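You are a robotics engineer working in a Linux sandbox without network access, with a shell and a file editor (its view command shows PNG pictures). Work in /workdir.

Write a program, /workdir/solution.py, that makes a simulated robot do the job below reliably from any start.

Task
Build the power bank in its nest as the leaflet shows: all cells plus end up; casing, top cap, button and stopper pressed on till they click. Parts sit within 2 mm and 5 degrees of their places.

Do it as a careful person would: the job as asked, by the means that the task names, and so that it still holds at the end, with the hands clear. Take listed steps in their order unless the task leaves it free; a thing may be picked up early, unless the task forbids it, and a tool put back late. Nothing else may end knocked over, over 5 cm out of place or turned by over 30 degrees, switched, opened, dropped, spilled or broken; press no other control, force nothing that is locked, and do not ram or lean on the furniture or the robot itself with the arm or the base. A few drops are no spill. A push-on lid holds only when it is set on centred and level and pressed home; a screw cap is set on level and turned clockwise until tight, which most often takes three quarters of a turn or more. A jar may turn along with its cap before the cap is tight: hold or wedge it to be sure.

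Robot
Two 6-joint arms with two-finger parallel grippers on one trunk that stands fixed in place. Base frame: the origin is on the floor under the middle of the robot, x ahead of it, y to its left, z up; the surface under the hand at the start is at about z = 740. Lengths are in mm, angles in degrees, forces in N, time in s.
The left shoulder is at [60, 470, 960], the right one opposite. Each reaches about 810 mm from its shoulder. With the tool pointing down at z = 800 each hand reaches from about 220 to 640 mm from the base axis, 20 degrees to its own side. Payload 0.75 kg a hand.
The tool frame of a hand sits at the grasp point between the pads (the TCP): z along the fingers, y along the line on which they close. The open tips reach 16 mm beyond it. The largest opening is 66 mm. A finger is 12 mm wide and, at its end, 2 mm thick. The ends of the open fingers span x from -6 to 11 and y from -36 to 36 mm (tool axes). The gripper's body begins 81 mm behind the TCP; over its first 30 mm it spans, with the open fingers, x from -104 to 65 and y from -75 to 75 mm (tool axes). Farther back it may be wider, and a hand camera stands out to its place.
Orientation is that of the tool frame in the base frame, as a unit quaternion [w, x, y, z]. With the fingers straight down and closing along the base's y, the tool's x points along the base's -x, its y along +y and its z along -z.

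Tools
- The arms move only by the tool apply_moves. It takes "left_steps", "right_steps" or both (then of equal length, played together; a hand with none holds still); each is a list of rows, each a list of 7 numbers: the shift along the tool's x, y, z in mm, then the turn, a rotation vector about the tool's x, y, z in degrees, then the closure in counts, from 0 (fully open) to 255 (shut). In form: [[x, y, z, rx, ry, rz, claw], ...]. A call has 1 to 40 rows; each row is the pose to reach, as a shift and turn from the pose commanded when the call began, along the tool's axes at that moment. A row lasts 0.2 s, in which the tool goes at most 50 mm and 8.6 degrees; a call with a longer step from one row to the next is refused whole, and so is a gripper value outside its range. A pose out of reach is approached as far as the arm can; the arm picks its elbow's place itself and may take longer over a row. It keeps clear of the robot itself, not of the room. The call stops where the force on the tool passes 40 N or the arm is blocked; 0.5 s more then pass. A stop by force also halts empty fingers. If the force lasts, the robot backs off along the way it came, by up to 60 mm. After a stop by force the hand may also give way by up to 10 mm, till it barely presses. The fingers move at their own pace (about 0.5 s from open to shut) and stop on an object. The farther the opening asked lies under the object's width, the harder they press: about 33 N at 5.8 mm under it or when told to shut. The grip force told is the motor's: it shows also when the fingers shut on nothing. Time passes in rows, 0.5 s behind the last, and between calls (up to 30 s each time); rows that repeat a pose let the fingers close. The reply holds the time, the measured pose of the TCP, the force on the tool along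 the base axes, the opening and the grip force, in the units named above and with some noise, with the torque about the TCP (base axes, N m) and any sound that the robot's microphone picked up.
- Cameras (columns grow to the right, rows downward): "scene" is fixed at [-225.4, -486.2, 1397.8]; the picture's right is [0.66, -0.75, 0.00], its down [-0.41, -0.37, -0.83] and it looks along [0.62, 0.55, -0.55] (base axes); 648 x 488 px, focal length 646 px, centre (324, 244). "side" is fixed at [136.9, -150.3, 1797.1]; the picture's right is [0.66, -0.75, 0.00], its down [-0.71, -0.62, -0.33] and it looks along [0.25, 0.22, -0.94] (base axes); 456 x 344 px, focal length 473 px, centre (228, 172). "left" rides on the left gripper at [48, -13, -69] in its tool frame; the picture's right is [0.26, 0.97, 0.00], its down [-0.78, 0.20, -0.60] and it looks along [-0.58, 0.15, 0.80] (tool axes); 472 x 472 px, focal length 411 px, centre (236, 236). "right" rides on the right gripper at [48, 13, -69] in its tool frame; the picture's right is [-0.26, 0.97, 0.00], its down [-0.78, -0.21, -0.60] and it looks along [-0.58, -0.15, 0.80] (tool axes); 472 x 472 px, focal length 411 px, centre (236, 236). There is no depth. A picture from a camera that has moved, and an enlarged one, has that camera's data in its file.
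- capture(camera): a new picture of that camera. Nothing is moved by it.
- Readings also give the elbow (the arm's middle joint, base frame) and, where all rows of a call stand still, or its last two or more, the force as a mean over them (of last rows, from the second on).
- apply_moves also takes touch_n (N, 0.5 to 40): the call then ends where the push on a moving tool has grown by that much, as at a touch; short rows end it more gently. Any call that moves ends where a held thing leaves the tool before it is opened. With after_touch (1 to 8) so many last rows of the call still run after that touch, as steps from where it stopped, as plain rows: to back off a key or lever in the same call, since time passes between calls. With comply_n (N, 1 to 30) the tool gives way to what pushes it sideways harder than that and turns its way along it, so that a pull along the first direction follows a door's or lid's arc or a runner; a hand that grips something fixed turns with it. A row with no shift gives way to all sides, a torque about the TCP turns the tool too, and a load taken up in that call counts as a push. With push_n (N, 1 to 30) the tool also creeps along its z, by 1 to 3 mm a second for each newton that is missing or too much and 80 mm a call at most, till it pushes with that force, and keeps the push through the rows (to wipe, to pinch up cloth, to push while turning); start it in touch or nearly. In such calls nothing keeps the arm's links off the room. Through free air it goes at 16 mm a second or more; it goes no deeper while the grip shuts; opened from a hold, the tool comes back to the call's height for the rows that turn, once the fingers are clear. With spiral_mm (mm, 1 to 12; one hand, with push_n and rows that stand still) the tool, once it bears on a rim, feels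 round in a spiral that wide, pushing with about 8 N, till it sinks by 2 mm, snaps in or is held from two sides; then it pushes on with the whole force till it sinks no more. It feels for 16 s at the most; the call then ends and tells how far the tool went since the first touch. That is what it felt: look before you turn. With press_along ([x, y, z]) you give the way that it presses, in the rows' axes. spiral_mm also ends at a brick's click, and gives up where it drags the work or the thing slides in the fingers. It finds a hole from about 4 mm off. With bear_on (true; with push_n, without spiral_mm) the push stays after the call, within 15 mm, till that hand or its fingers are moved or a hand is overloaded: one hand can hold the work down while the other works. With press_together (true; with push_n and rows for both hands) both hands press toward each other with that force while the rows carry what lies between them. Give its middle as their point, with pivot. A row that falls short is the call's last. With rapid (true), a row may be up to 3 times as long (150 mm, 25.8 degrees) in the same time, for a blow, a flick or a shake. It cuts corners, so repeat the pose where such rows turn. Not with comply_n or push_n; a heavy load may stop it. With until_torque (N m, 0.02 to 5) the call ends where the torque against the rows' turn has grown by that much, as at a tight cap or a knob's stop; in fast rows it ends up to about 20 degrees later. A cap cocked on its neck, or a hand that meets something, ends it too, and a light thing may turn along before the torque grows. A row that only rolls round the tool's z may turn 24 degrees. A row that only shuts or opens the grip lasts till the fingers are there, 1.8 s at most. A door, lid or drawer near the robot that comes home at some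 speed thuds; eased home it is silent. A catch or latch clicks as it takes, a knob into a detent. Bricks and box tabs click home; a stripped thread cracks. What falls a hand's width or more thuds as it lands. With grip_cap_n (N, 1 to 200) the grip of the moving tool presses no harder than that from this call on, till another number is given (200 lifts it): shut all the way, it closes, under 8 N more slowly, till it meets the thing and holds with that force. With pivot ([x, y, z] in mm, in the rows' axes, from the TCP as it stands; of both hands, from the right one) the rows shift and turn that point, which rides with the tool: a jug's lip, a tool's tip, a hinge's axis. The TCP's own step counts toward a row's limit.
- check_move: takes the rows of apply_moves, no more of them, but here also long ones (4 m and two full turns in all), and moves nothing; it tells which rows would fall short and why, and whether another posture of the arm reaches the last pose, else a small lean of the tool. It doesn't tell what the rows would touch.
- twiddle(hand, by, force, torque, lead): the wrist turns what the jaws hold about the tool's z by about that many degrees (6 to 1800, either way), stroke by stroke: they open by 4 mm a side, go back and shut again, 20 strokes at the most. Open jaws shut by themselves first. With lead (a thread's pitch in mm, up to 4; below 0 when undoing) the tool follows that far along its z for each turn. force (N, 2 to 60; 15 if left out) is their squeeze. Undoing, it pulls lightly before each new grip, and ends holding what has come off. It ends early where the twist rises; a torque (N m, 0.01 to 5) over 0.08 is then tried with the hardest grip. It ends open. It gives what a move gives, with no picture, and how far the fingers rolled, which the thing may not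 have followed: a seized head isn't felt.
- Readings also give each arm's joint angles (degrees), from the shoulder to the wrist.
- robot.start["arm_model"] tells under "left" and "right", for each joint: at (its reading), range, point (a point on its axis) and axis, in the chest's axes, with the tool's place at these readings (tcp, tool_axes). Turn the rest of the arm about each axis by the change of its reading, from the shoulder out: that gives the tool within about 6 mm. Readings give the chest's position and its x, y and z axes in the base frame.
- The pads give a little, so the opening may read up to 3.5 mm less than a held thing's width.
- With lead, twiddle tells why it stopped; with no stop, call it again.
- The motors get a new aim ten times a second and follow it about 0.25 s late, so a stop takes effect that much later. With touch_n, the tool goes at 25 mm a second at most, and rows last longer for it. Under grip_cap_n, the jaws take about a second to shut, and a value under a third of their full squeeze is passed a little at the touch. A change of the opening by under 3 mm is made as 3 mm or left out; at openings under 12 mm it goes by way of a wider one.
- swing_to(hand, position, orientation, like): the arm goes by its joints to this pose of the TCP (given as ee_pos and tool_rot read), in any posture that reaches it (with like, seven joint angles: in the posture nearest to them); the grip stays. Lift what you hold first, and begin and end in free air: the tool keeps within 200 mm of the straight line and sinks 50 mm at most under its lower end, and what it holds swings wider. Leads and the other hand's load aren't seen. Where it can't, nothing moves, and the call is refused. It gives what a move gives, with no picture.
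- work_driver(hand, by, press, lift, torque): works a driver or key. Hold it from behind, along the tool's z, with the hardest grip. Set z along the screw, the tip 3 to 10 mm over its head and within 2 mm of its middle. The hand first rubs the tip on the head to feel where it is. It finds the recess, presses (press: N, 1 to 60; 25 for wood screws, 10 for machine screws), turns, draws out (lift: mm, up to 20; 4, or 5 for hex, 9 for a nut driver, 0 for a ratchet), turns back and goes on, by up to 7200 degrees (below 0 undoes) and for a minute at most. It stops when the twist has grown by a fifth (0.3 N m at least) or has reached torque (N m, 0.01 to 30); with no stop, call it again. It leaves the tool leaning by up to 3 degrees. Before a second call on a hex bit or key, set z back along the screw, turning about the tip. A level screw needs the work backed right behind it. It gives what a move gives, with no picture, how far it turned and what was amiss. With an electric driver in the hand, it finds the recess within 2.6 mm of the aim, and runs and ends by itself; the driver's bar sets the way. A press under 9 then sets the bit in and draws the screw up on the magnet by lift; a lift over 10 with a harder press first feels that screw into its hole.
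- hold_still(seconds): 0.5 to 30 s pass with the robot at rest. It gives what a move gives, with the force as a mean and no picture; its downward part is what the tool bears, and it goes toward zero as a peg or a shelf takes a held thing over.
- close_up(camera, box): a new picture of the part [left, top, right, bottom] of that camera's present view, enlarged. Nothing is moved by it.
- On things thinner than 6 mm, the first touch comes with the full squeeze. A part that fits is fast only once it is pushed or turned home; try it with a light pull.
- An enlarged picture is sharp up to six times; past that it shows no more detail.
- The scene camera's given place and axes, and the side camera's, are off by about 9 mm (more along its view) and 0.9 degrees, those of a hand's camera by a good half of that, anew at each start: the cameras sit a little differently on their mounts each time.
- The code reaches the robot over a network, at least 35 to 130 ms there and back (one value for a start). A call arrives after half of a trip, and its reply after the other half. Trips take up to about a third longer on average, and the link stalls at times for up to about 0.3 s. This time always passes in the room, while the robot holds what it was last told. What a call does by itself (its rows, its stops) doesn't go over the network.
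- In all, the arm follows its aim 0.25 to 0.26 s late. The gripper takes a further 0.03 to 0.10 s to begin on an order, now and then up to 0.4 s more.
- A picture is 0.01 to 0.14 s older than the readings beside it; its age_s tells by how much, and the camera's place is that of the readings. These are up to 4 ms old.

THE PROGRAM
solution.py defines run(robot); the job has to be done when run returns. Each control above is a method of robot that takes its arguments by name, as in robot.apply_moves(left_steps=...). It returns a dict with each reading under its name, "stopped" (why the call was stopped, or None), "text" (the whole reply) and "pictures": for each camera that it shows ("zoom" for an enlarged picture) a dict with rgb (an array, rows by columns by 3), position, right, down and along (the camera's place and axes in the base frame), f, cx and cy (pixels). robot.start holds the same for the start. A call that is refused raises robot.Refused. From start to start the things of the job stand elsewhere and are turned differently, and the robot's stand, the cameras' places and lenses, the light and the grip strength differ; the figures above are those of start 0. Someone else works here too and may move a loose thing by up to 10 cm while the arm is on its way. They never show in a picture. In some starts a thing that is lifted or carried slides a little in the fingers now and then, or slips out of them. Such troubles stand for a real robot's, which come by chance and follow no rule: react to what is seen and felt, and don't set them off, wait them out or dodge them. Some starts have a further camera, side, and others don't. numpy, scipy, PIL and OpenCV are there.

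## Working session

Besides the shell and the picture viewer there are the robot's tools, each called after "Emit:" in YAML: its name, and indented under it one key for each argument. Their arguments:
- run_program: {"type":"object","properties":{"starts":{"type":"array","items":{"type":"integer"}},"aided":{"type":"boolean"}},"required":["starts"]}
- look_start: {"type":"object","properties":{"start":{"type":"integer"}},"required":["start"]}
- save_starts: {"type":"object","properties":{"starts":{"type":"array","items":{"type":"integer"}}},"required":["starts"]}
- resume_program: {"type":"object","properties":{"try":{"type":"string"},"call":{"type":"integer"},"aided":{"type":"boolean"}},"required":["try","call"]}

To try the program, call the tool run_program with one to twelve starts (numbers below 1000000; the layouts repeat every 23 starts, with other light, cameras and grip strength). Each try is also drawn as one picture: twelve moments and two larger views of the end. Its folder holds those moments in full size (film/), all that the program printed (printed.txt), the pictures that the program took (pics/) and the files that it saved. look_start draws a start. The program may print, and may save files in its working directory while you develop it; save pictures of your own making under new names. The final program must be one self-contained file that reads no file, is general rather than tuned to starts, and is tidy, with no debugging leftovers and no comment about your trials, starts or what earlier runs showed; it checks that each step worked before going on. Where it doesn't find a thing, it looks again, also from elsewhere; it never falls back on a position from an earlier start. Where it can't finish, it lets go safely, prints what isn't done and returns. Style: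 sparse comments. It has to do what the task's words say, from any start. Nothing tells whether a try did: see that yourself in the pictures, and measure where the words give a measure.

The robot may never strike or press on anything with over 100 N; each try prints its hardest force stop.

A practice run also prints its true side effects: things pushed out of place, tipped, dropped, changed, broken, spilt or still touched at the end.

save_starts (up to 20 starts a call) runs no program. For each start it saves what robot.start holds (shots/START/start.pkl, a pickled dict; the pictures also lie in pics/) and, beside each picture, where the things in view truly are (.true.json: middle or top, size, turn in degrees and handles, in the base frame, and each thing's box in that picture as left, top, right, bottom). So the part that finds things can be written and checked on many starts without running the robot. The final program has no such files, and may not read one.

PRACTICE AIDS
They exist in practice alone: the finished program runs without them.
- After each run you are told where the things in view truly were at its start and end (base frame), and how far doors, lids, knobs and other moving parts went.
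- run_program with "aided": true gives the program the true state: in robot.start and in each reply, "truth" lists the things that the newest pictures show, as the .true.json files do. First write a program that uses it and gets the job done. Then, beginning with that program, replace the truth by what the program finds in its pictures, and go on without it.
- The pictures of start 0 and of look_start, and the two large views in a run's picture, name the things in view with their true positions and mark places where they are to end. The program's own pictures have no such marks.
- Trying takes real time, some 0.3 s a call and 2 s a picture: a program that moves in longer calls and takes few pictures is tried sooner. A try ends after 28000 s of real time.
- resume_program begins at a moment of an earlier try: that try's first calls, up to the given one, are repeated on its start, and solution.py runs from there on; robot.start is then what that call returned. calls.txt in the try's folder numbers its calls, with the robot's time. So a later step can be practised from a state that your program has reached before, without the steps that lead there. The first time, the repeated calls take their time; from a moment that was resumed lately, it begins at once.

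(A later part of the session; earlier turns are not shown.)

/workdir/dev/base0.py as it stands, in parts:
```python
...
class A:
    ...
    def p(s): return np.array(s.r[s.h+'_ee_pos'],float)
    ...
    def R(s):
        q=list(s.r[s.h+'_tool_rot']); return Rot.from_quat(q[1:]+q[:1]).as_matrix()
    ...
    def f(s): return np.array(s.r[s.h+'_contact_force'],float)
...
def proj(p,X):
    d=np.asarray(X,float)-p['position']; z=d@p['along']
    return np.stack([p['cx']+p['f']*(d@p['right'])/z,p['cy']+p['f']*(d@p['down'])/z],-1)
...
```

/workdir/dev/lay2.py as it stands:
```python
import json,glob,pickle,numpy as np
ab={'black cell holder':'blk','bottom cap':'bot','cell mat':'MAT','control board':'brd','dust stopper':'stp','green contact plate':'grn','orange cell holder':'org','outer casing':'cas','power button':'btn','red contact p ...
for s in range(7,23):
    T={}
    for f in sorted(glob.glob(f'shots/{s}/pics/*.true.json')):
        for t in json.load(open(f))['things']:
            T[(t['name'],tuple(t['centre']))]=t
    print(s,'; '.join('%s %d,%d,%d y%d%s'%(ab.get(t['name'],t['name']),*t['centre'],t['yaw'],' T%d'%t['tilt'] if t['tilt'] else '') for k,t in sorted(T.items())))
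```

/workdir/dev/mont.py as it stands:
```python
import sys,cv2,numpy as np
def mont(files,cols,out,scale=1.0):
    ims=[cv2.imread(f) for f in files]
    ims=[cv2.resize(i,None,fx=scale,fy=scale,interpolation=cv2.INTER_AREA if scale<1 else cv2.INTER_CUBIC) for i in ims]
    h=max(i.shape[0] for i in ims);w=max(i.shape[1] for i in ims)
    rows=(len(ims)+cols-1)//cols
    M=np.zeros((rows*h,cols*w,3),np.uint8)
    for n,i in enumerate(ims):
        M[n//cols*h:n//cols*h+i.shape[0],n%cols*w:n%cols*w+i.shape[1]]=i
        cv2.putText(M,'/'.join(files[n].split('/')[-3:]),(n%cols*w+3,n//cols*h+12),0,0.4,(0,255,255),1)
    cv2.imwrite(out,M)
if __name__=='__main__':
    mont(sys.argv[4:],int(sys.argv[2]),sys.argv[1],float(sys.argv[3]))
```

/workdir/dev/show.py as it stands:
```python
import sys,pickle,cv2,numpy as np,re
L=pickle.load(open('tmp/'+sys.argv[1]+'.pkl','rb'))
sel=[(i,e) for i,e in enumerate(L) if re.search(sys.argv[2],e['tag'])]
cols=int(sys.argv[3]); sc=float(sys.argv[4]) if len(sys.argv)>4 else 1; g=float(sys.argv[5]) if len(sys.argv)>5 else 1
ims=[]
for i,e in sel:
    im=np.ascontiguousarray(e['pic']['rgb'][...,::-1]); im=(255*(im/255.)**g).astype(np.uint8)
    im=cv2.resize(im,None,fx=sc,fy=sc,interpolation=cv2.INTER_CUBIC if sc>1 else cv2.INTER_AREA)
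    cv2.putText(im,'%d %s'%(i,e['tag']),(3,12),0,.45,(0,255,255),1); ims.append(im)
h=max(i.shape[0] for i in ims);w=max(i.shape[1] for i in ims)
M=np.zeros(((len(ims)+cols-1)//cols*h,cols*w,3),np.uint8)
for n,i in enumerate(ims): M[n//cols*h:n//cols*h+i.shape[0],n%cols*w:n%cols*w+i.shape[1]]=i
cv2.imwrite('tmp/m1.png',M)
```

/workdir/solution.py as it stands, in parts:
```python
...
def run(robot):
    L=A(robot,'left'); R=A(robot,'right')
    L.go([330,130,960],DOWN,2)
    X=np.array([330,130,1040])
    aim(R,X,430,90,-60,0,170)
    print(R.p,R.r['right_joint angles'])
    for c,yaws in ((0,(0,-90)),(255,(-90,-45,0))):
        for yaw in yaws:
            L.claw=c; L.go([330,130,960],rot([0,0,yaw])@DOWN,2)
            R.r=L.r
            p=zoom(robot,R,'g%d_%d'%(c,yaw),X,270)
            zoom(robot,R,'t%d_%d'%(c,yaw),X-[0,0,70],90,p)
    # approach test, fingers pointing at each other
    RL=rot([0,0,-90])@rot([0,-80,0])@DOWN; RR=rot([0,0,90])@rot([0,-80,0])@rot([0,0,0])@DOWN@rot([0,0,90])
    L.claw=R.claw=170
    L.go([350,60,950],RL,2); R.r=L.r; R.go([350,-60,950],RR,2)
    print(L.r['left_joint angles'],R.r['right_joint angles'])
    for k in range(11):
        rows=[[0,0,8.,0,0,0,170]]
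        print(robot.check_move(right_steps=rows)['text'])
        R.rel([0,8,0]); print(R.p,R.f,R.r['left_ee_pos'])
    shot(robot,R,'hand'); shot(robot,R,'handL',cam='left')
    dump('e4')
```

View /workdir/tmp/m1.png

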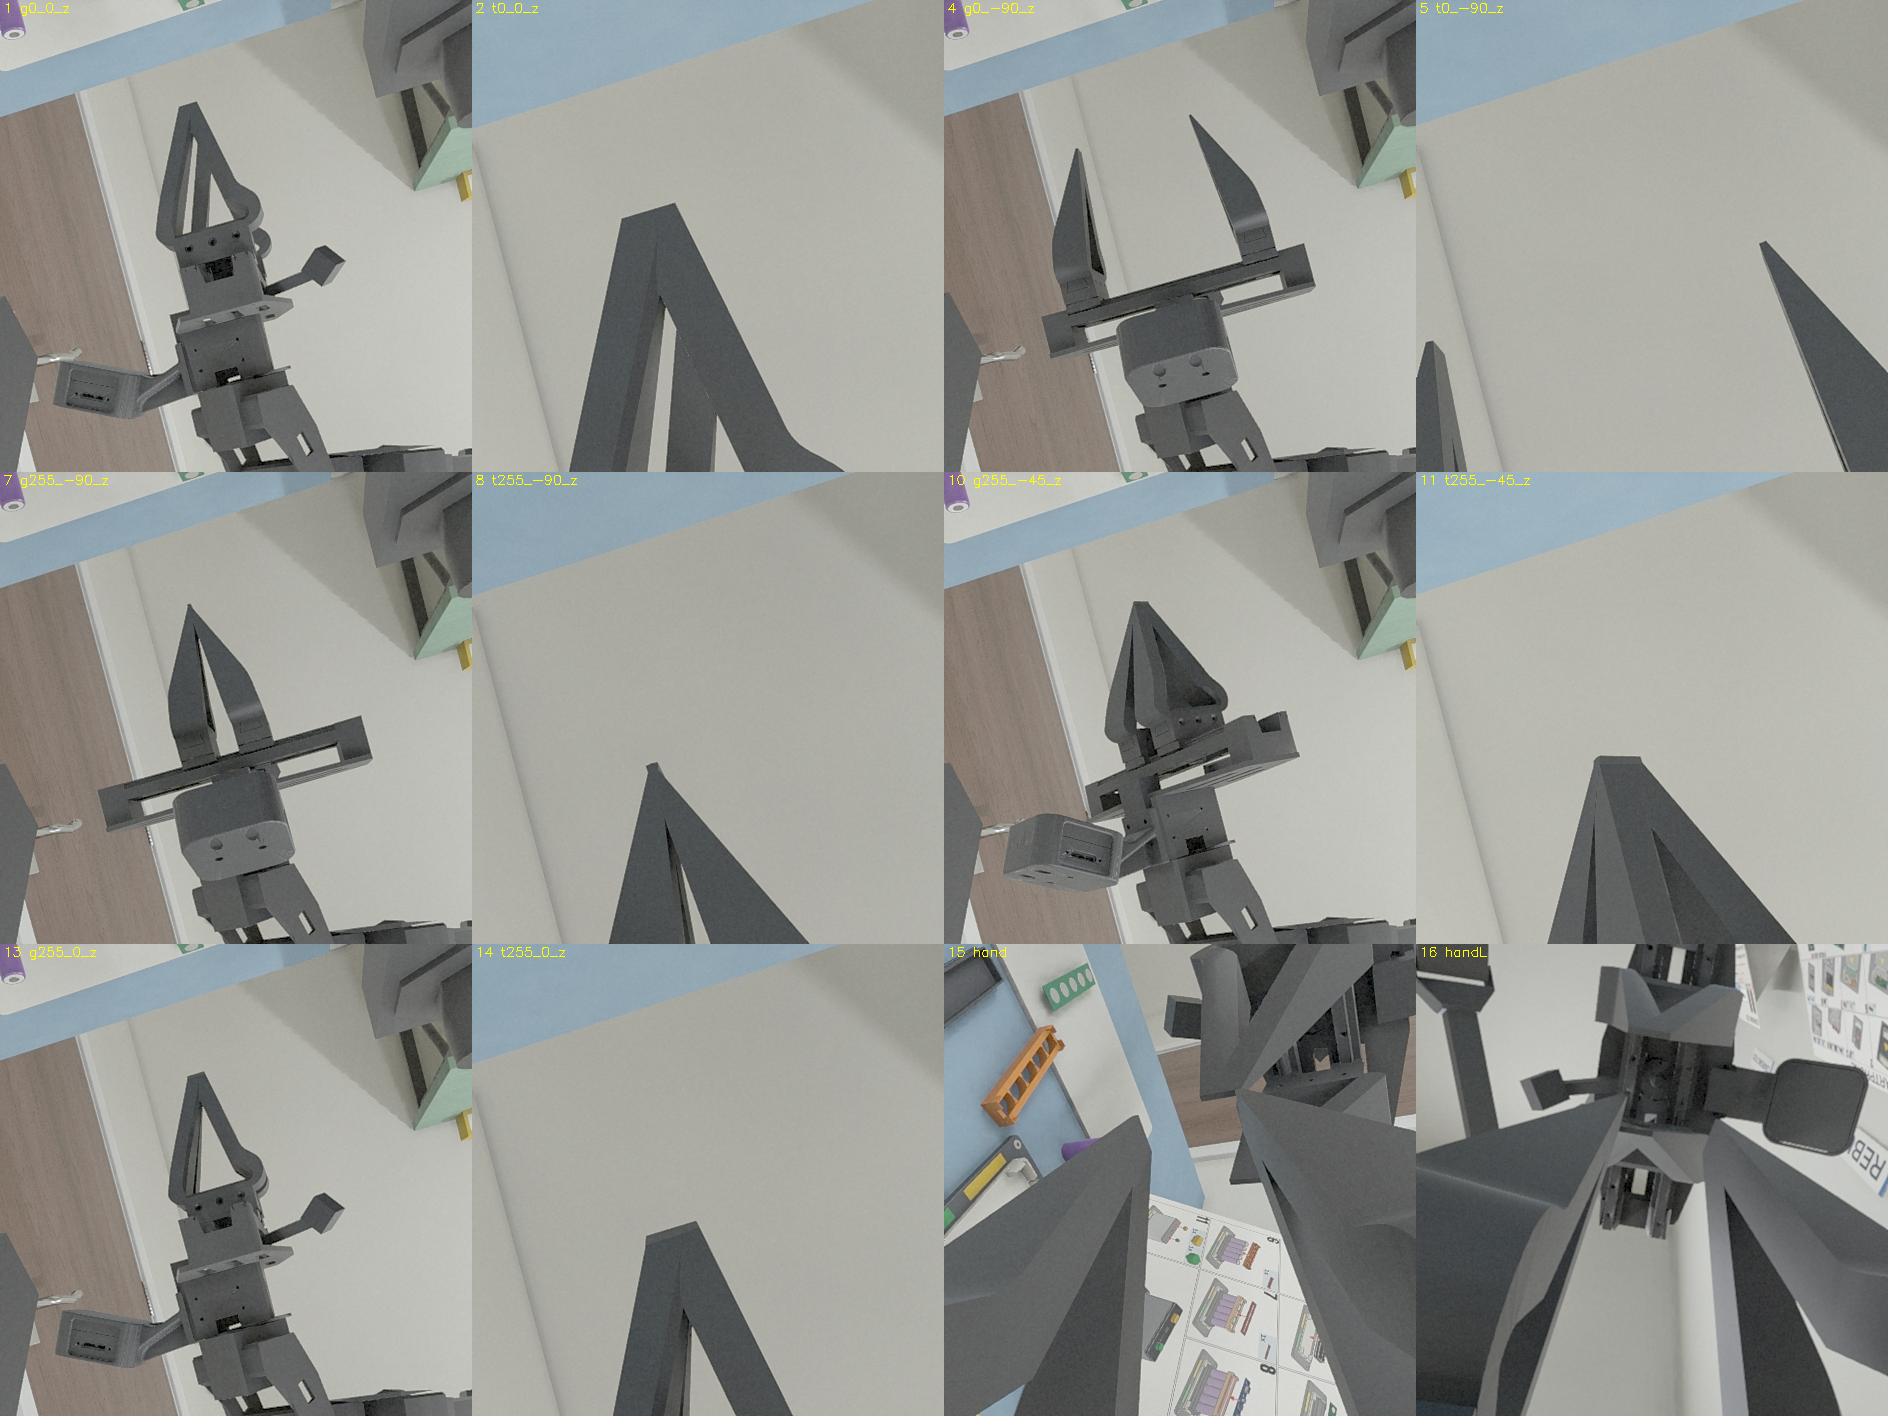

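```bash
cd /workdir; cat > dev/rect.py <<'E'
import pickle,cv2,numpy as np,sys
sys.path.insert(0,'dev')
from base0 import *
def rectify(p,O,U,V,ur,vr,s,grid=10,g=0.5):
    u=np.arange(ur[0]*s,ur[1]*s)/s; v=np.arange(vr[0]*s,vr[1]*s)/s
    X=O+u[None,:,None]*U+v[:,None,None]*V
    q=(proj(p,X)-0.5).astype(np.float32)
    im=cv2.remap(np.ascontiguousarray(p['rgb'][...,::-1]),q[...,0],q[...,1],cv2.INTER_CUBIC)
    im=(255*(im/255.)**g).astype(np.uint8)
    o=im.copy()
    for a in range(int(np.ceil(ur[0]/grid))*grid,ur[1],grid):
        x=int((a-ur[0])*s); cv2.line(o,(x,0),(x,im.shape[0]),(0,0,255) if a==0 else (0,200,255),1); cv2.putText(im,str(a),(x+1,10),0,.33,(255,0,0),1);cv2.putText(o,str(a),(x+1,10),0,.33,(255,0,0),1)
    for a in range(int(np.ceil(vr[0]/grid))*grid,vr[1],grid):
        x=int((a-vr[0])*s); cv2.line(o,(0,x),(im.shape[1],x),(0,0,255) if a==0 else (0,200,255),1); cv2.putText(im,str(a),(0,x-1),0,.33,(255,0,0),1);cv2.putText(o,str(a),(0,x-1),0,.33,(255,0,0),1)
    return cv2.addWeighted(im,.65,o,.35,0)
if __name__=='__main__':
    L=pickle.load(open('tmp/e4.pkl','rb')); ims=[]
    for i,ax in((13,0),(4,1)):
        e=L[i]; q=e['r']['left_tool_rot']; R=Rot.from_quat(q[1:]+q[:1]).as_matrix(); O=np.array(e['r']['left_ee_pos'])
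        ims.append(rectify(e['pic'],O,R[:,ax],R[:,2],(-130,100),(-200,30),4))
    cv2.imwrite('tmp/m1.png',np.hstack(ims))
E
python3 dev/rect.py
```

```text
(no output)
```

View /workdir/tmp/m1.png

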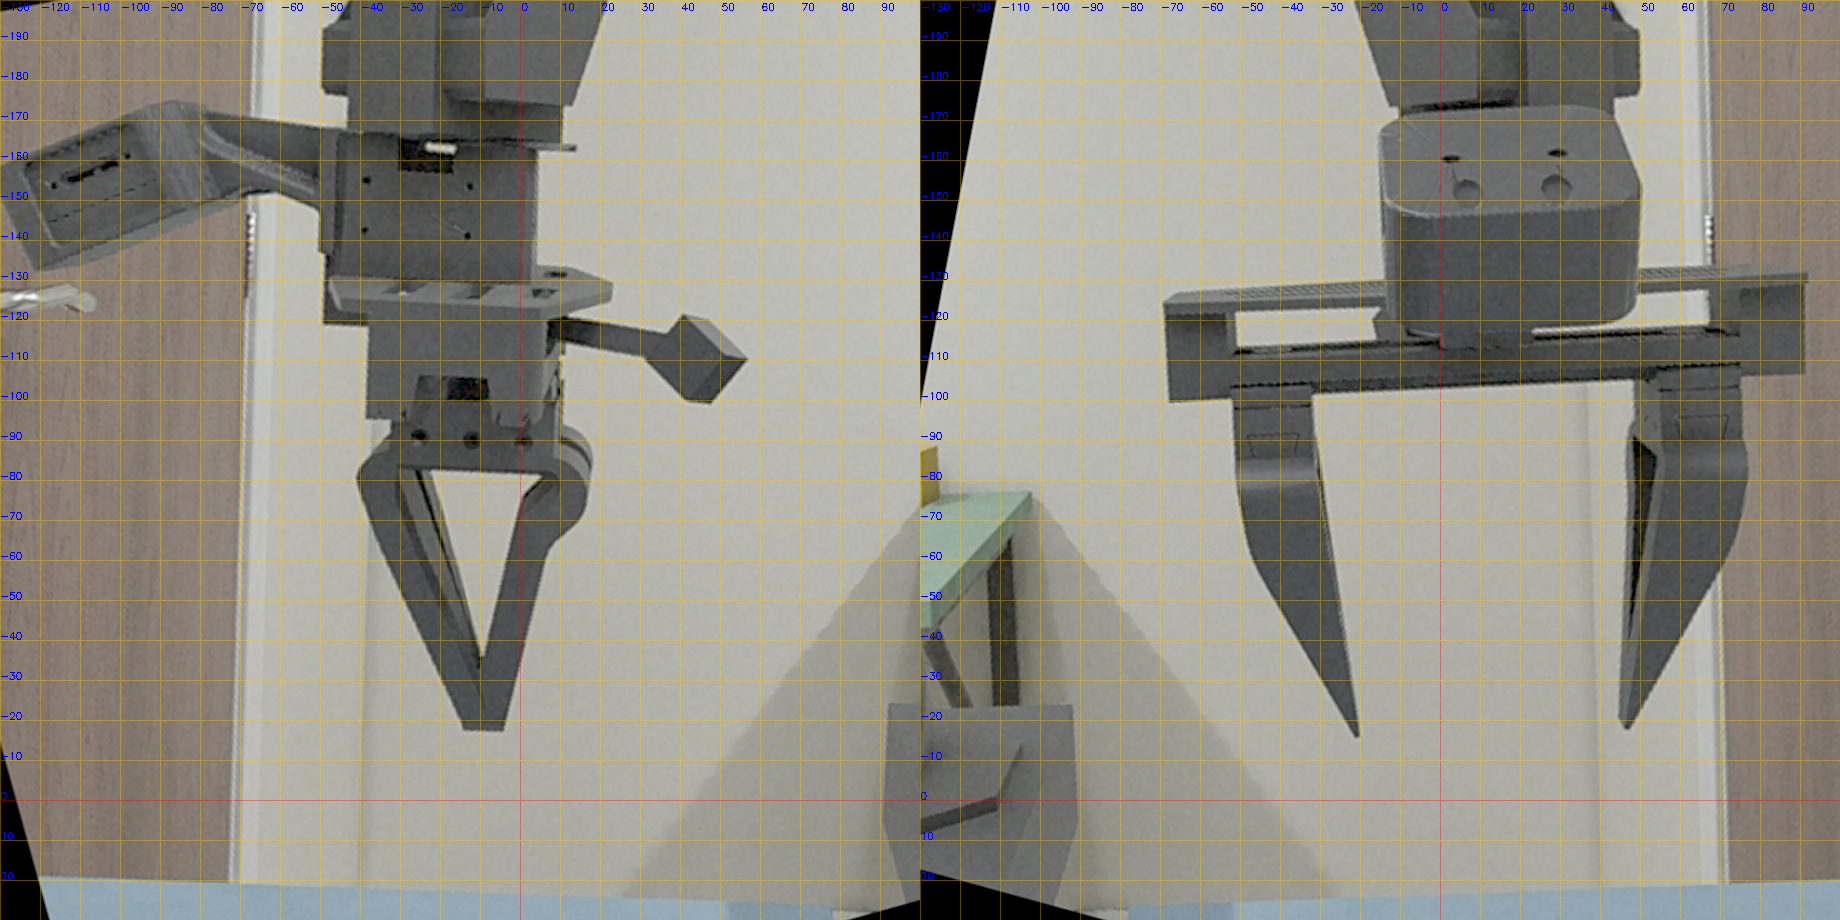

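```bash
cd /workdir; mkdir -p src
cat > src/a_head.py <<'E'
"""Builds the power bank in its nest with two arms, guided by the hand cameras.

Lengths are in mm, angles in degrees unless named otherwise; poses are 4x4 matrices.
"""
import itertools
import re

import cv2
import numpy as np
from scipy.spatial.transform import Rotation

cv2.setNumThreads(1)

TABLE = 740.0
EX, EY, EZ = np.eye(3)
DOWN = np.diag([-1.0, 1.0, -1.0])


class Trouble(Exception):
    """A step that did not work out."""


# ---------------------------------------------------------------- geometry

def norm(v):
    return np.linalg.norm(v, axis=-1)


def unit(v):
    v = np.asarray(v, float)
    return v / np.maximum(norm(v), 1e-12)[..., None]


def rot(v):
    return Rotation.from_rotvec(np.array(v, float), degrees=True).as_matrix()


def rotvec(R):
    return Rotation.from_matrix(R).as_rotvec(degrees=True)


def angle(a, b):
    return np.degrees(np.arccos(np.clip(np.sum(unit(a) * unit(b), -1), -1, 1)))


def turn_onto(a, b):
    """The smallest rotation that takes direction a to direction b."""
    axis = np.cross(a, b)
    if norm(axis) < 1e-9:
        axis = np.cross(a, EX if abs(unit(a)[0]) < 0.9 else EY)
    return rot(unit(axis) * angle(a, b))


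def pose(p=(0, 0, 0), R=np.eye(3)):
    p, R = np.asarray(p, float), np.asarray(R, float)
    T = np.zeros(np.broadcast_shapes(p.shape[:-1], R.shape[:-2]) + (4, 4))
    T[..., :3, :3], T[..., :3, 3], T[..., 3, 3] = R, p, 1
    return T


def inv(T):
    Rt = np.swapaxes(T[..., :3, :3], -1, -2)
    return pose(-(Rt @ T[..., :3, 3:])[..., 0], Rt)


def apply(T, X):
    return np.asarray(X, float) @ np.swapaxes(T[..., :3, :3], -1, -2) + (T[:3, 3] if T.ndim == 2 else T[..., None, :3, 3])


def shifted(T, d):
    return pose(T[..., :3, 3] + np.asarray(d, float), T[..., :3, :3])


def nudged(T, d):
    """T shifted by d[:3] and turned about its own origin by d[3:], both in base axes."""
    return pose(T[:3, 3] + d[:3], rot(d[3:]) @ T[:3, :3])


def gap(A, B):
    """The nudge that takes B to A."""
    return np.r_[A[:3, 3] - B[:3, 3], rotvec(A[:3, :3] @ B[:3, :3].T)]


def spread(shift, turn, axes=np.eye(3)):
    """Covariance of a nudge from its standard deviations along the given axes."""
    C = np.zeros((6, 6))
    C[:3, :3] = axes @ np.diag(np.square(shift) * np.ones(3)) @ axes.T
    C[3:, 3:] = axes @ np.diag(np.square(turn) * np.ones(3)) @ axes.T
    return C

E
cat > src/b_mesh.py <<'E'

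# ---------------------------------------------------------------- shapes

PAINT = {
    'black': (45, 45, 48), 'hole': (30, 30, 31), 'base': (55, 57, 64), 'white': (175, 175, 165),
    'silver': (170, 172, 175), 'grey': (118, 122, 126), 'ink': (60, 62, 66), 'table': (85, 122, 148),
    'green': (30, 115, 55), 'pcb': (34, 96, 58), 'yellow': (170, 128, 22), 'orange': (180, 88, 30),
    'red': (155, 42, 38), 'blue': (30, 58, 122), 'purple': (92, 42, 128), 'finger': (30, 30, 31),
}
TONES = np.array(list(PAINT.values()), float)


def outline(length, width, z, radius=0.0, x=0.0, y=0.0, steps=4):
    """A level loop: a rectangle, its corners rounded if a radius is given."""
    points = []
    for k, (sx, sy) in enumerate(((1, 1), (-1, 1), (-1, -1), (1, -1))):
        for a in np.radians(90 * k + (np.linspace(0, 90, steps + 1) if radius else np.zeros(1))):
            points.append((x + sx * (length / 2 - radius) + radius * np.cos(a),
                           y + sy * (width / 2 - radius) + radius * np.sin(a), z))
    return np.array(points)


def circle(diameter, z, x=0.0, y=0.0, n=24):
    a = np.arange(n) * 2 * np.pi / n
    return np.c_[x + diameter / 2 * np.cos(a), y + diameter / 2 * np.sin(a), np.full(n, z)]


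def square_round(x0, x1, width, z, x, n=24):
    """A rectangle as a loop that pairs point for point with a circle about x."""
    d = circle(2, 0, n=n)[:, :2]
    d /= np.abs(d).max(1, keepdims=True)
    return np.c_[x + d[:, 0] * np.where(d[:, 0] > 0, x1 - x, x - x0), d[:, 1] * width / 2, np.full(n, z)]


def patch(loop, paint):
    return [(loop[0], loop[i], loop[i + 1], paint) for i in range(1, len(loop) - 1)]


def loft(loops, paint, ends=True):
    """Skin over loops that run up the outside and down the inside; paint is one name or one per band."""
    paints = [paint] * (len(loops) + 1) if isinstance(paint, str) else paint
    faces = patch(loops[0][::-1], paints[0]) + patch(loops[-1], paints[-1]) if ends else []
    for a, b, colour in zip(loops, loops[1:], paints[1:]):
        for i in range(len(a)):
            faces += [(a[i - 1], a[i], b[i], colour), (a[i - 1], b[i], b[i - 1], colour)]
    return faces


def block(length, width, z0, z1, paint, x=0.0, y=0.0, radius=0.0):
    return loft([outline(length, width, z, radius, x, y) for z in (z0, z1)], paint)


def moved(faces, T):
    return [(*apply(T, f[:3]), f[3]) for f in faces]


class Mesh:
    """Painted triangles and the edges between them that can show in a picture."""

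    def __init__(self, faces):
        tri = np.array([f[:3] for f in faces])
        normal = np.cross(tri[:, 1] - tri[:, 0], tri[:, 2] - tri[:, 0])
        keep = norm(normal) > 1e-9
        self.tri, self.normal = tri[keep], unit(normal[keep])
        self.paint = np.array([list(PAINT).index(f[3]) for f in faces])[keep]
        self.lo, self.hi = self.tri.min((0, 1)), self.tri.max((0, 1))
        keys = [[tuple(v) for v in t] for t in np.round(self.tri, 3).tolist()]
        sides = {}
        for i, t in enumerate(keys):
            for k in range(3):
                sides.setdefault(tuple(sorted((t[k - 1], t[k]))), []).append((i, k))
        edges = []
        for users in sides.values():
            (i, k), j = users[0], users[-1][0]
            cos = self.normal[i] @ self.normal[j]
            alike = i != j and self.paint[i] == self.paint[j]
            if not (alike and cos > 0.9999):
                edges.append((i, j, k, not (alike and cos > 0.85)))
        i, j, k, sharp = np.array(edges).T
        self.ends = np.stack([self.tri[i, k - 1], self.tri[i, k]], 1)
        self.beside, self.sharp = np.c_[i, j], sharp > 0

E
cat > src/d_vision.py <<'E'

# ---------------------------------------------------------------- fitting shapes to pictures

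class View:
    """A picture with its camera's pose T (axes: right, down, along)."""

    def __init__(self, picture):
        self.rgb = np.asarray(picture['rgb'])[..., :3]
        self.f, self.centre = picture['f'], np.array([picture['cx'], picture['cy']], float)
        axes = np.c_[picture['right'], picture['down'], picture['along']]
        self.T = pose(picture['position'], Rotation.from_matrix(axes).as_matrix())
        self.size = np.array(self.rgb.shape[1::-1])
        self.soft = cv2.GaussianBlur(self.rgb.astype(np.float32), (0, 0), 0.7)

    def pixels(self, Xc):
        return self.centre + self.f * Xc[..., :2] / np.maximum(Xc[..., 2:], 1e-3)

    def project(self, X):
        return self.pixels(apply(inv(self.T), X))

    def rays(self, u):
        d = (np.asarray(u, float) - self.centre) / self.f
        return np.concatenate([d, np.ones(d.shape[:-1] + (1,))], -1)

    def on_plane(self, u, z):
        d = self.rays(u) @ self.T[:3, :3].T
        return self.T[:3, 3] + d * ((z - self.T[2, 3]) / np.minimum(d[..., 2], -1e-3))[..., None]

    def inside(self, u, margin=0):
        return np.all((u >= margin) & (u <= self.size - margin), -1)

    def sample(self, u):
        u = (u - 0.5).astype(np.float32)
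        return cv2.remap(self.soft, u[..., 0], u[..., 1], cv2.INTER_LINEAR, borderMode=cv2.BORDER_REPLICATE)


def cast(view, bodies, u):
    """For each pixel the depth, body number and colour of the first (mesh, pose) hit."""
    depth, owner, colour = np.full(len(u), np.inf), np.full(len(u), -1), np.zeros((len(u), 3))
    rays, x, y = view.rays(u), u[:, 0].astype(np.float32), u[:, 1].astype(np.float32)
    for number, (mesh, T) in enumerate(bodies):
        M = inv(view.T) @ T
        corners = apply(M, list(itertools.product(*zip(mesh.lo, mesh.hi))))
        if corners[:, 2].max() < 5:
            continue
        near = np.arange(len(u))
        if corners[:, 2].min() > 5:
            box = view.pixels(corners)
            near = np.flatnonzero(np.all((u >= box.min(0)) & (u <= box.max(0)), 1))
            if not len(near):
                continue
        tri, normal = apply(M, mesh.tri), mesh.normal @ M[:3, :3].T
        offset = np.sum(normal * tri[:, 0], 1)
        front = np.flatnonzero((offset < 0) & (tri[:, :, 2].max(1) > 5))
        tri = tri[front]
        px = view.pixels(tri).astype(np.float32)
        lo, hi = px.min(1), px.max(1)
        cut = tri[:, :, 2].min(1) < 5
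        lo[cut], hi[cut] = -1e6, 1e6
        xs, ys = x[near, None], y[near, None]
        p, t = np.nonzero((xs >= lo[:, 0]) & (xs <= hi[:, 0]) & (ys >= lo[:, 1]) & (ys <= hi[:, 1]))
        p = near[p]
        walls = np.cross(tri, np.roll(tri, -1, 1))
        hit = np.all(np.einsum('nkj,nj->nk', walls[t], rays[p]) <= 0, 1)
        p, t = p[hit], front[t[hit]]
        z = offset[t] / np.minimum(np.sum(normal[t] * rays[p], 1), -1e-9)
        order = np.argsort(-z)
        order = order[z[order] < depth[p[order]]]
        p, t = p[order], t[order]
        depth[p], owner[p] = z[order], number
        colour[p] = TONES[mesh.paint[t]] * (0.55 + 0.45 * np.clip(mesh.normal[t] @ T[2, :3], -0.3, 1))[:, None]
    return depth, owner, colour


def tone(colour):
    return np.log(np.asarray(colour) + 10.0)


def visible_edges(view, bodies, others, count):
    """About count points on the edges of the bodies that should show, with the step in tone across each."""
    pieces = []
    for mesh, T in bodies:
        eye = apply(inv(T), view.T[:3, 3])
        facing = (np.sum(mesh.normal * (eye - mesh.tri[:, 0]), 1) > 0)[mesh.beside]
        pieces.append(apply(T, mesh.ends[np.where(mesh.sharp, facing.any(1), facing.sum(1) == 1)]))
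    ends = np.concatenate(pieces)
    cam = apply(inv(view.T), ends)
    length = norm(np.diff(view.pixels(cam), axis=1)[:, 0])
    length = np.where(cam[:, :, 2].min(1) > 10, np.minimum(length, 1000), 0)
    total = np.cumsum(length)
    pitch = np.clip(total[-1] / count / 2, 2.5, 14)
    s = np.arange(pitch / 2, total[-1], pitch)
    index = np.searchsorted(total, s)
    t = ((total[index] - s) / length[index])[:, None]
    a, b = cam[index, 0], cam[index, 1]
    Xc = a + t * (b - a)
    u = view.pixels(Xc)
    along = unit(view.pixels(b) - view.pixels(a))
    seen = view.inside(u, 4)
    Xc, u, n = Xc[seen], u[seen], along[seen, ::-1] * (1, -1)
    hits = cast(view, bodies + others, np.r_[u - 1.2 * n, u + 1.2 * n])
    depth, owner, colour = (h.reshape(2, len(u), *h.shape[1:]) for h in hits)
    slack = 1.0 + 6 * Xc[:, 2] / view.f
    own = (owner >= 0) & (owner < len(bodies)) & (np.abs(depth - Xc[:, 2]) < slack)
    keep = own.any(0) & (depth > Xc[:, 2] - slack).all(0)
    # What lies beyond an outline may be the table or something white.
    steps = np.stack([np.diff(tone(np.where(owner[..., None] < 0, PAINT[ground], colour)), axis=0)[0]
                      for ground in ('table', 'white')], 1)
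    keep &= norm(steps).max(1) > 0.22
    return apply(view.T, Xc[keep]), u[keep], n[keep], steps[keep]


def edge_candidates(view, u, n, steps, reach, most=4):
    """Offsets along n at which the picture shows a step like the expected one, and how well it does."""
    t = np.arange(-reach - 2, reach + 3)
    line = u[:, None] + t[None, :, None] * n[:, None]
    side = (n[:, ::-1] * (1.5, -1.5))[:, None]
    c = (view.sample(line) + view.sample(line + side) + view.sample(line - side)) / 3
    slope = norm(c[:, 2:] - c[:, :-2])
    left, mid, right = slope[:, :-2], slope[:, 1:-1], slope[:, 2:]
    logs = tone(c)
    change = logs[:, 4:] - logs[:, :-4]
    size = norm(change)
    cos = (change @ np.swapaxes(unit(steps), 1, 2)) / (size[..., None] + 1e-6)
    strength = np.clip(size[..., None] / np.clip(0.6 * norm(steps), 0.2, 0.7)[:, None], 0, 1)
    score = (np.clip((cos - 0.45) / 0.4, 0, 1) * strength).max(-1)
    score *= (mid >= left) & (mid > right) & (mid > 2.0) & (size > 0.07) & view.inside(line[:, 2:-2], 2)
    offset = t[2:-2] + 0.5 * (left - right) / np.minimum(left - 2 * mid + right, -1e-6)
    best = np.argsort(-score * (1 - 0.3 * (t[2:-2] / reach) ** 2), 1)[:, :most]
    score = np.take_along_axis(score, best, 1)
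    return np.where(score > 0, np.take_along_axis(offset, best, 1), 0), score


def edge_jacobian(view, X, n, origin):
    Xc = apply(inv(view.T), X)
    g = np.c_[n, -np.sum(n * Xc[:, :2], 1) / Xc[:, 2]] * (view.f / Xc[:, 2:]) @ view.T[:3, :3].T
    return np.c_[g, np.cross(X - origin, g) * np.pi / 180]


SCATTER = np.random.default_rng(0).normal(size=(1200, 6))
EDGE_WEIGHT = 0.5


class Fit:
    """The pose T at which a rigid group of (mesh, pose in the group) best matches the views.

    cov is the covariance of the guess; others are (mesh, pose) that may hide the group.
    score is the share of expected edge points found, info what the pictures alone tell about T.
    """

    def __init__(self, views, group, guess, cov, others=(), count=300, rounds=4):
        self.T, self.score, self.points, self.info = guess, 0.0, 0, np.zeros((6, 6))
        prior, search = np.linalg.inv(cov), cov
        for _ in range(rounds):
            bodies = [(mesh, self.T @ local) for mesh, local in group]
            rows = []
            for view in views:
                X, u, n, steps = visible_edges(view, bodies, list(others), count)
                if len(X):
                    J = edge_jacobian(view, X, n, self.T[:3, 3])
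                    sigma = np.percentile(np.sqrt(np.sum(J @ search * J, 1)), 80)
                    reach = int(np.clip(2.5 * sigma + 2, 4, 45))
                    rows.append((J, *edge_candidates(view, u, n, steps, reach), np.full(len(J), reach)))
            if sum(len(r[0]) for r in rows) < 12:
                self.score, self.points = 0.0, 0
                return
            J, offset, score, reach = (np.concatenate(x) for x in zip(*rows))
            step = self.settle(J, offset, score, reach.max(), search, prior, gap(self.T, guess))
            self.T = nudged(self.T, step)
            motion = np.abs(J @ step).max()
            if motion < 1.2 and reach.max() <= 8:
                break
            search = np.linalg.inv(prior + J.T @ J / len(J) / min(0.3 * motion + 0.5, 4) ** 2 * 6)

    def settle(self, J, offset, score, reach, search, prior, past):
        d = np.zeros((1, 6))
        width = max(reach / 5, 1.2)
        if reach > 5:
            tries = SCATTER @ np.linalg.cholesky(search).T * 1.2
            tries[0] = 0
            some = slice(None, None, len(J) // 150 + 1)
            t = np.arange(-reach - 1, reach + 2)
            table = (score[some, None] * np.exp(-0.5 * ((t[:, None] - offset[some, None]) / width) ** 2)).max(-1)
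            table[:, [0, -1]] = 0
            at = np.clip(np.rint(tries @ J[some].T).astype(int) + reach + 1, 0, len(t) - 1)
            d = tries[np.r_[0, np.argsort(-table[np.arange(len(table)), at].sum(1))[:9]]]
        for sigma in np.r_[np.geomspace(width, 0.7, 4 if reach <= 5 else 8), 0.6, 0.6]:
            r = offset - (d @ J.T)[..., None]
            w = score * np.exp(-0.5 * (r / sigma) ** 2)
            found = w.max(-1)
            w *= EDGE_WEIGHT * min(1, 1 / sigma) / (w.sum(-1, keepdims=True) + 0.25)
            H = J.T @ (w.sum(-1)[..., None] * J)
            d = d + np.linalg.solve(H + prior, ((w * r).sum(-1) @ J - (past + d) @ prior)[..., None])[..., 0]
        best = np.argmax(found.sum(1) * min(1, 60 / len(J)) - 0.5 * np.sum((past + d) @ prior * (past + d), 1))
        self.score, self.points, self.info = found[best].mean(), len(J), H[best]
        return d[best]

E
cat > src/c_parts.py <<'E'

def nest_faces(base=(150.0, 62.0), pad=(117.0, 36.0), screw=(68.0, 24.0, 7.5), stripe=(29.0, 24.5, 44.0, 8.0), wall=(10.0, 16.0, 3.0)):
    faces = block(*base, -10, -4, 'base', radius=5) + block(*pad, -4, 0, 'white')
    for sx, sy in itertools.product((-1, 1), repeat=2):
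        x, y = sx * screw[0], sy * screw[1]
        faces += loft([circle(screw[2], z, x, y, 16) for z in (-4, -3.5)], 'silver')
        faces += block(wall[1], wall[2], 0, wall[0], 'white', sx * (pad[0] - wall[1]) / 2, sy * (pad[1] - wall[2]) / 2)
        faces += block(wall[2], wall[1], 0, wall[0], 'white', sx * (pad[0] - wall[2]) / 2, sy * (pad[1] - wall[1]) / 2)
    for sx, paint in ((1, 'green'), (-1, 'yellow')):
        faces += patch(outline(stripe[2], stripe[3], -3.9, 0, sx * stripe[0], -stripe[1]), paint)
    return faces
E
cat > dev/lib.py <<'E'
import glob,pickle,time,sys,os,json
for _f in sorted(glob.glob('/workdir/src/*.py')): exec(compile(open(_f).read(),_f,'exec'))
np.set_printoptions(precision=2,suppress=True,linewidth=200)
def load(n): return pickle.load(open('/workdir/tmp/'+n+'.pkl','rb'))
def overlay(view,bodies,others=(),sc=2,g=0.6,crop=True,pad=15,size=None):
    X,u,n,st=visible_edges(view,list(bodies),list(others),1500)
    im=np.ascontiguousarray(view.rgb[...,::-1]); im=(255*(im/255.)**g).astype(np.uint8)
    lo=np.zeros(2,int)
    if crop and len(u):
        lo=np.maximum(u.min(0)-pad,0).astype(int); hi=np.minimum(u.max(0)+pad,view.size).astype(int); im=im[lo[1]:hi[1],lo[0]:hi[0]]
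    if size: sc=size/max(im.shape[:2])
    im=cv2.resize(im,None,fx=sc,fy=sc,interpolation=cv2.INTER_CUBIC)
    if len(u):
        o,s=edge_candidates(view,u,n,st,3); ok=(s*np.exp(-.5*(o/.8)**2)).max(1)>.3
        for p,k in zip((u-lo)*sc,ok):
            x,y=int(p[0]),int(p[1]); im[max(y-1,0):y+1,max(x-1,0):x+1]=(0,255,0) if k else (0,0,255)
    return im
def label(im,t): cv2.putText(im,t,(3,12),0,.45,(0,255,255),1); return im
def sheet(ims,cols,out='/workdir/tmp/m1.png'):
    rows=[]
    for i in range(0,len(ims),cols):
        r=ims[i:i+cols]; h=max(a.shape[0] for a in r)
        rows.append(np.hstack([np.pad(a,((0,h-a.shape[0]+2),(0,2),(0,0))) for a in r]))
    w=max(a.shape[1] for a in rows)
    cv2.imwrite(out,np.vstack([np.pad(a,((0,0),(0,w-a.shape[1]),(0,0))) for a in rows]))
def rectify(view,T,z,xr,yr,s,grid=5,g=0.6):
    u=(np.arange(xr[0]*s,xr[1]*s)+.5)/s; v=(np.arange(yr[1]*s,yr[0]*s,-1)-.5)/s
    X=apply(T,np.stack(np.broadcast_arrays(u[None],v[:,None],z),-1))
    q=(view.project(X)-.5).astype(np.float32)
    im=cv2.remap(np.ascontiguousarray(view.rgb[...,::-1]),q[...,0],q[...,1],cv2.INTER_CUBIC); im=(255*(im/255.)**g).astype(np.uint8); o=im.copy()
    for a in range(int(np.ceil(xr[0]/grid))*grid,int(xr[1]),grid):
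        x=int((a-xr[0])*s); cv2.line(o,(x,0),(x,9999),(0,0,255),1); [cv2.putText(k,str(a),(x+1,10),0,.35,(255,0,0),1) for k in(im,o)]
    for a in range(int(np.ceil(yr[0]/grid))*grid,int(yr[1]),grid):
        x=int((yr[1]-a)*s); cv2.line(o,(0,x),(9999,x),(0,0,255),1); [cv2.putText(k,str(a),(0,x-1),0,.35,(255,0,0),1) for k in(im,o)]
    return cv2.addWeighted(im,.75,o,.25,0)
I4=np.eye(4)
E
cat > dev/t1.py <<'E'
exec(open('/workdir/dev/lib.py').read())
L=load('e2')
from scipy.optimize import least_squares
# hand-picked nest points in picture 29 / 25 / 27 (screws, stripe corners)
pts={29:[(212,67),(342,118),(215,353),(124,329)],}
v=View(L[29]['pic'])
obj=np.array([(-68,-24,-3.5),(-68,24,-3.5),(68,24,-3.5),(68,-24,-3.5)],float)
def res(x):
    o=obj*[1,x[6],1]
    return np.r_[(v.project(apply(nudged(pose((447,150,750),rot((0,0,-90))),x[:6]),o))-np.array(pts[29])).ravel()]
r=least_squares(res,[0,0,0,0,0,0,1.]); print(r.x,r.fun)
T=nudged(pose((447,150,750),rot((0,0,-90))),r.x[:6])
sheet([rectify(v,T,-4,(-82,82),(-38,38),9)],1)
E
python3 dev/t1.py
```

```text
[  2.03 -26.35  12.25  -3.19  -0.05   4.19   1.01] [-0.    0.05  0.02 -0.05 -0.01  0.04 -0.01 -0.04]
```

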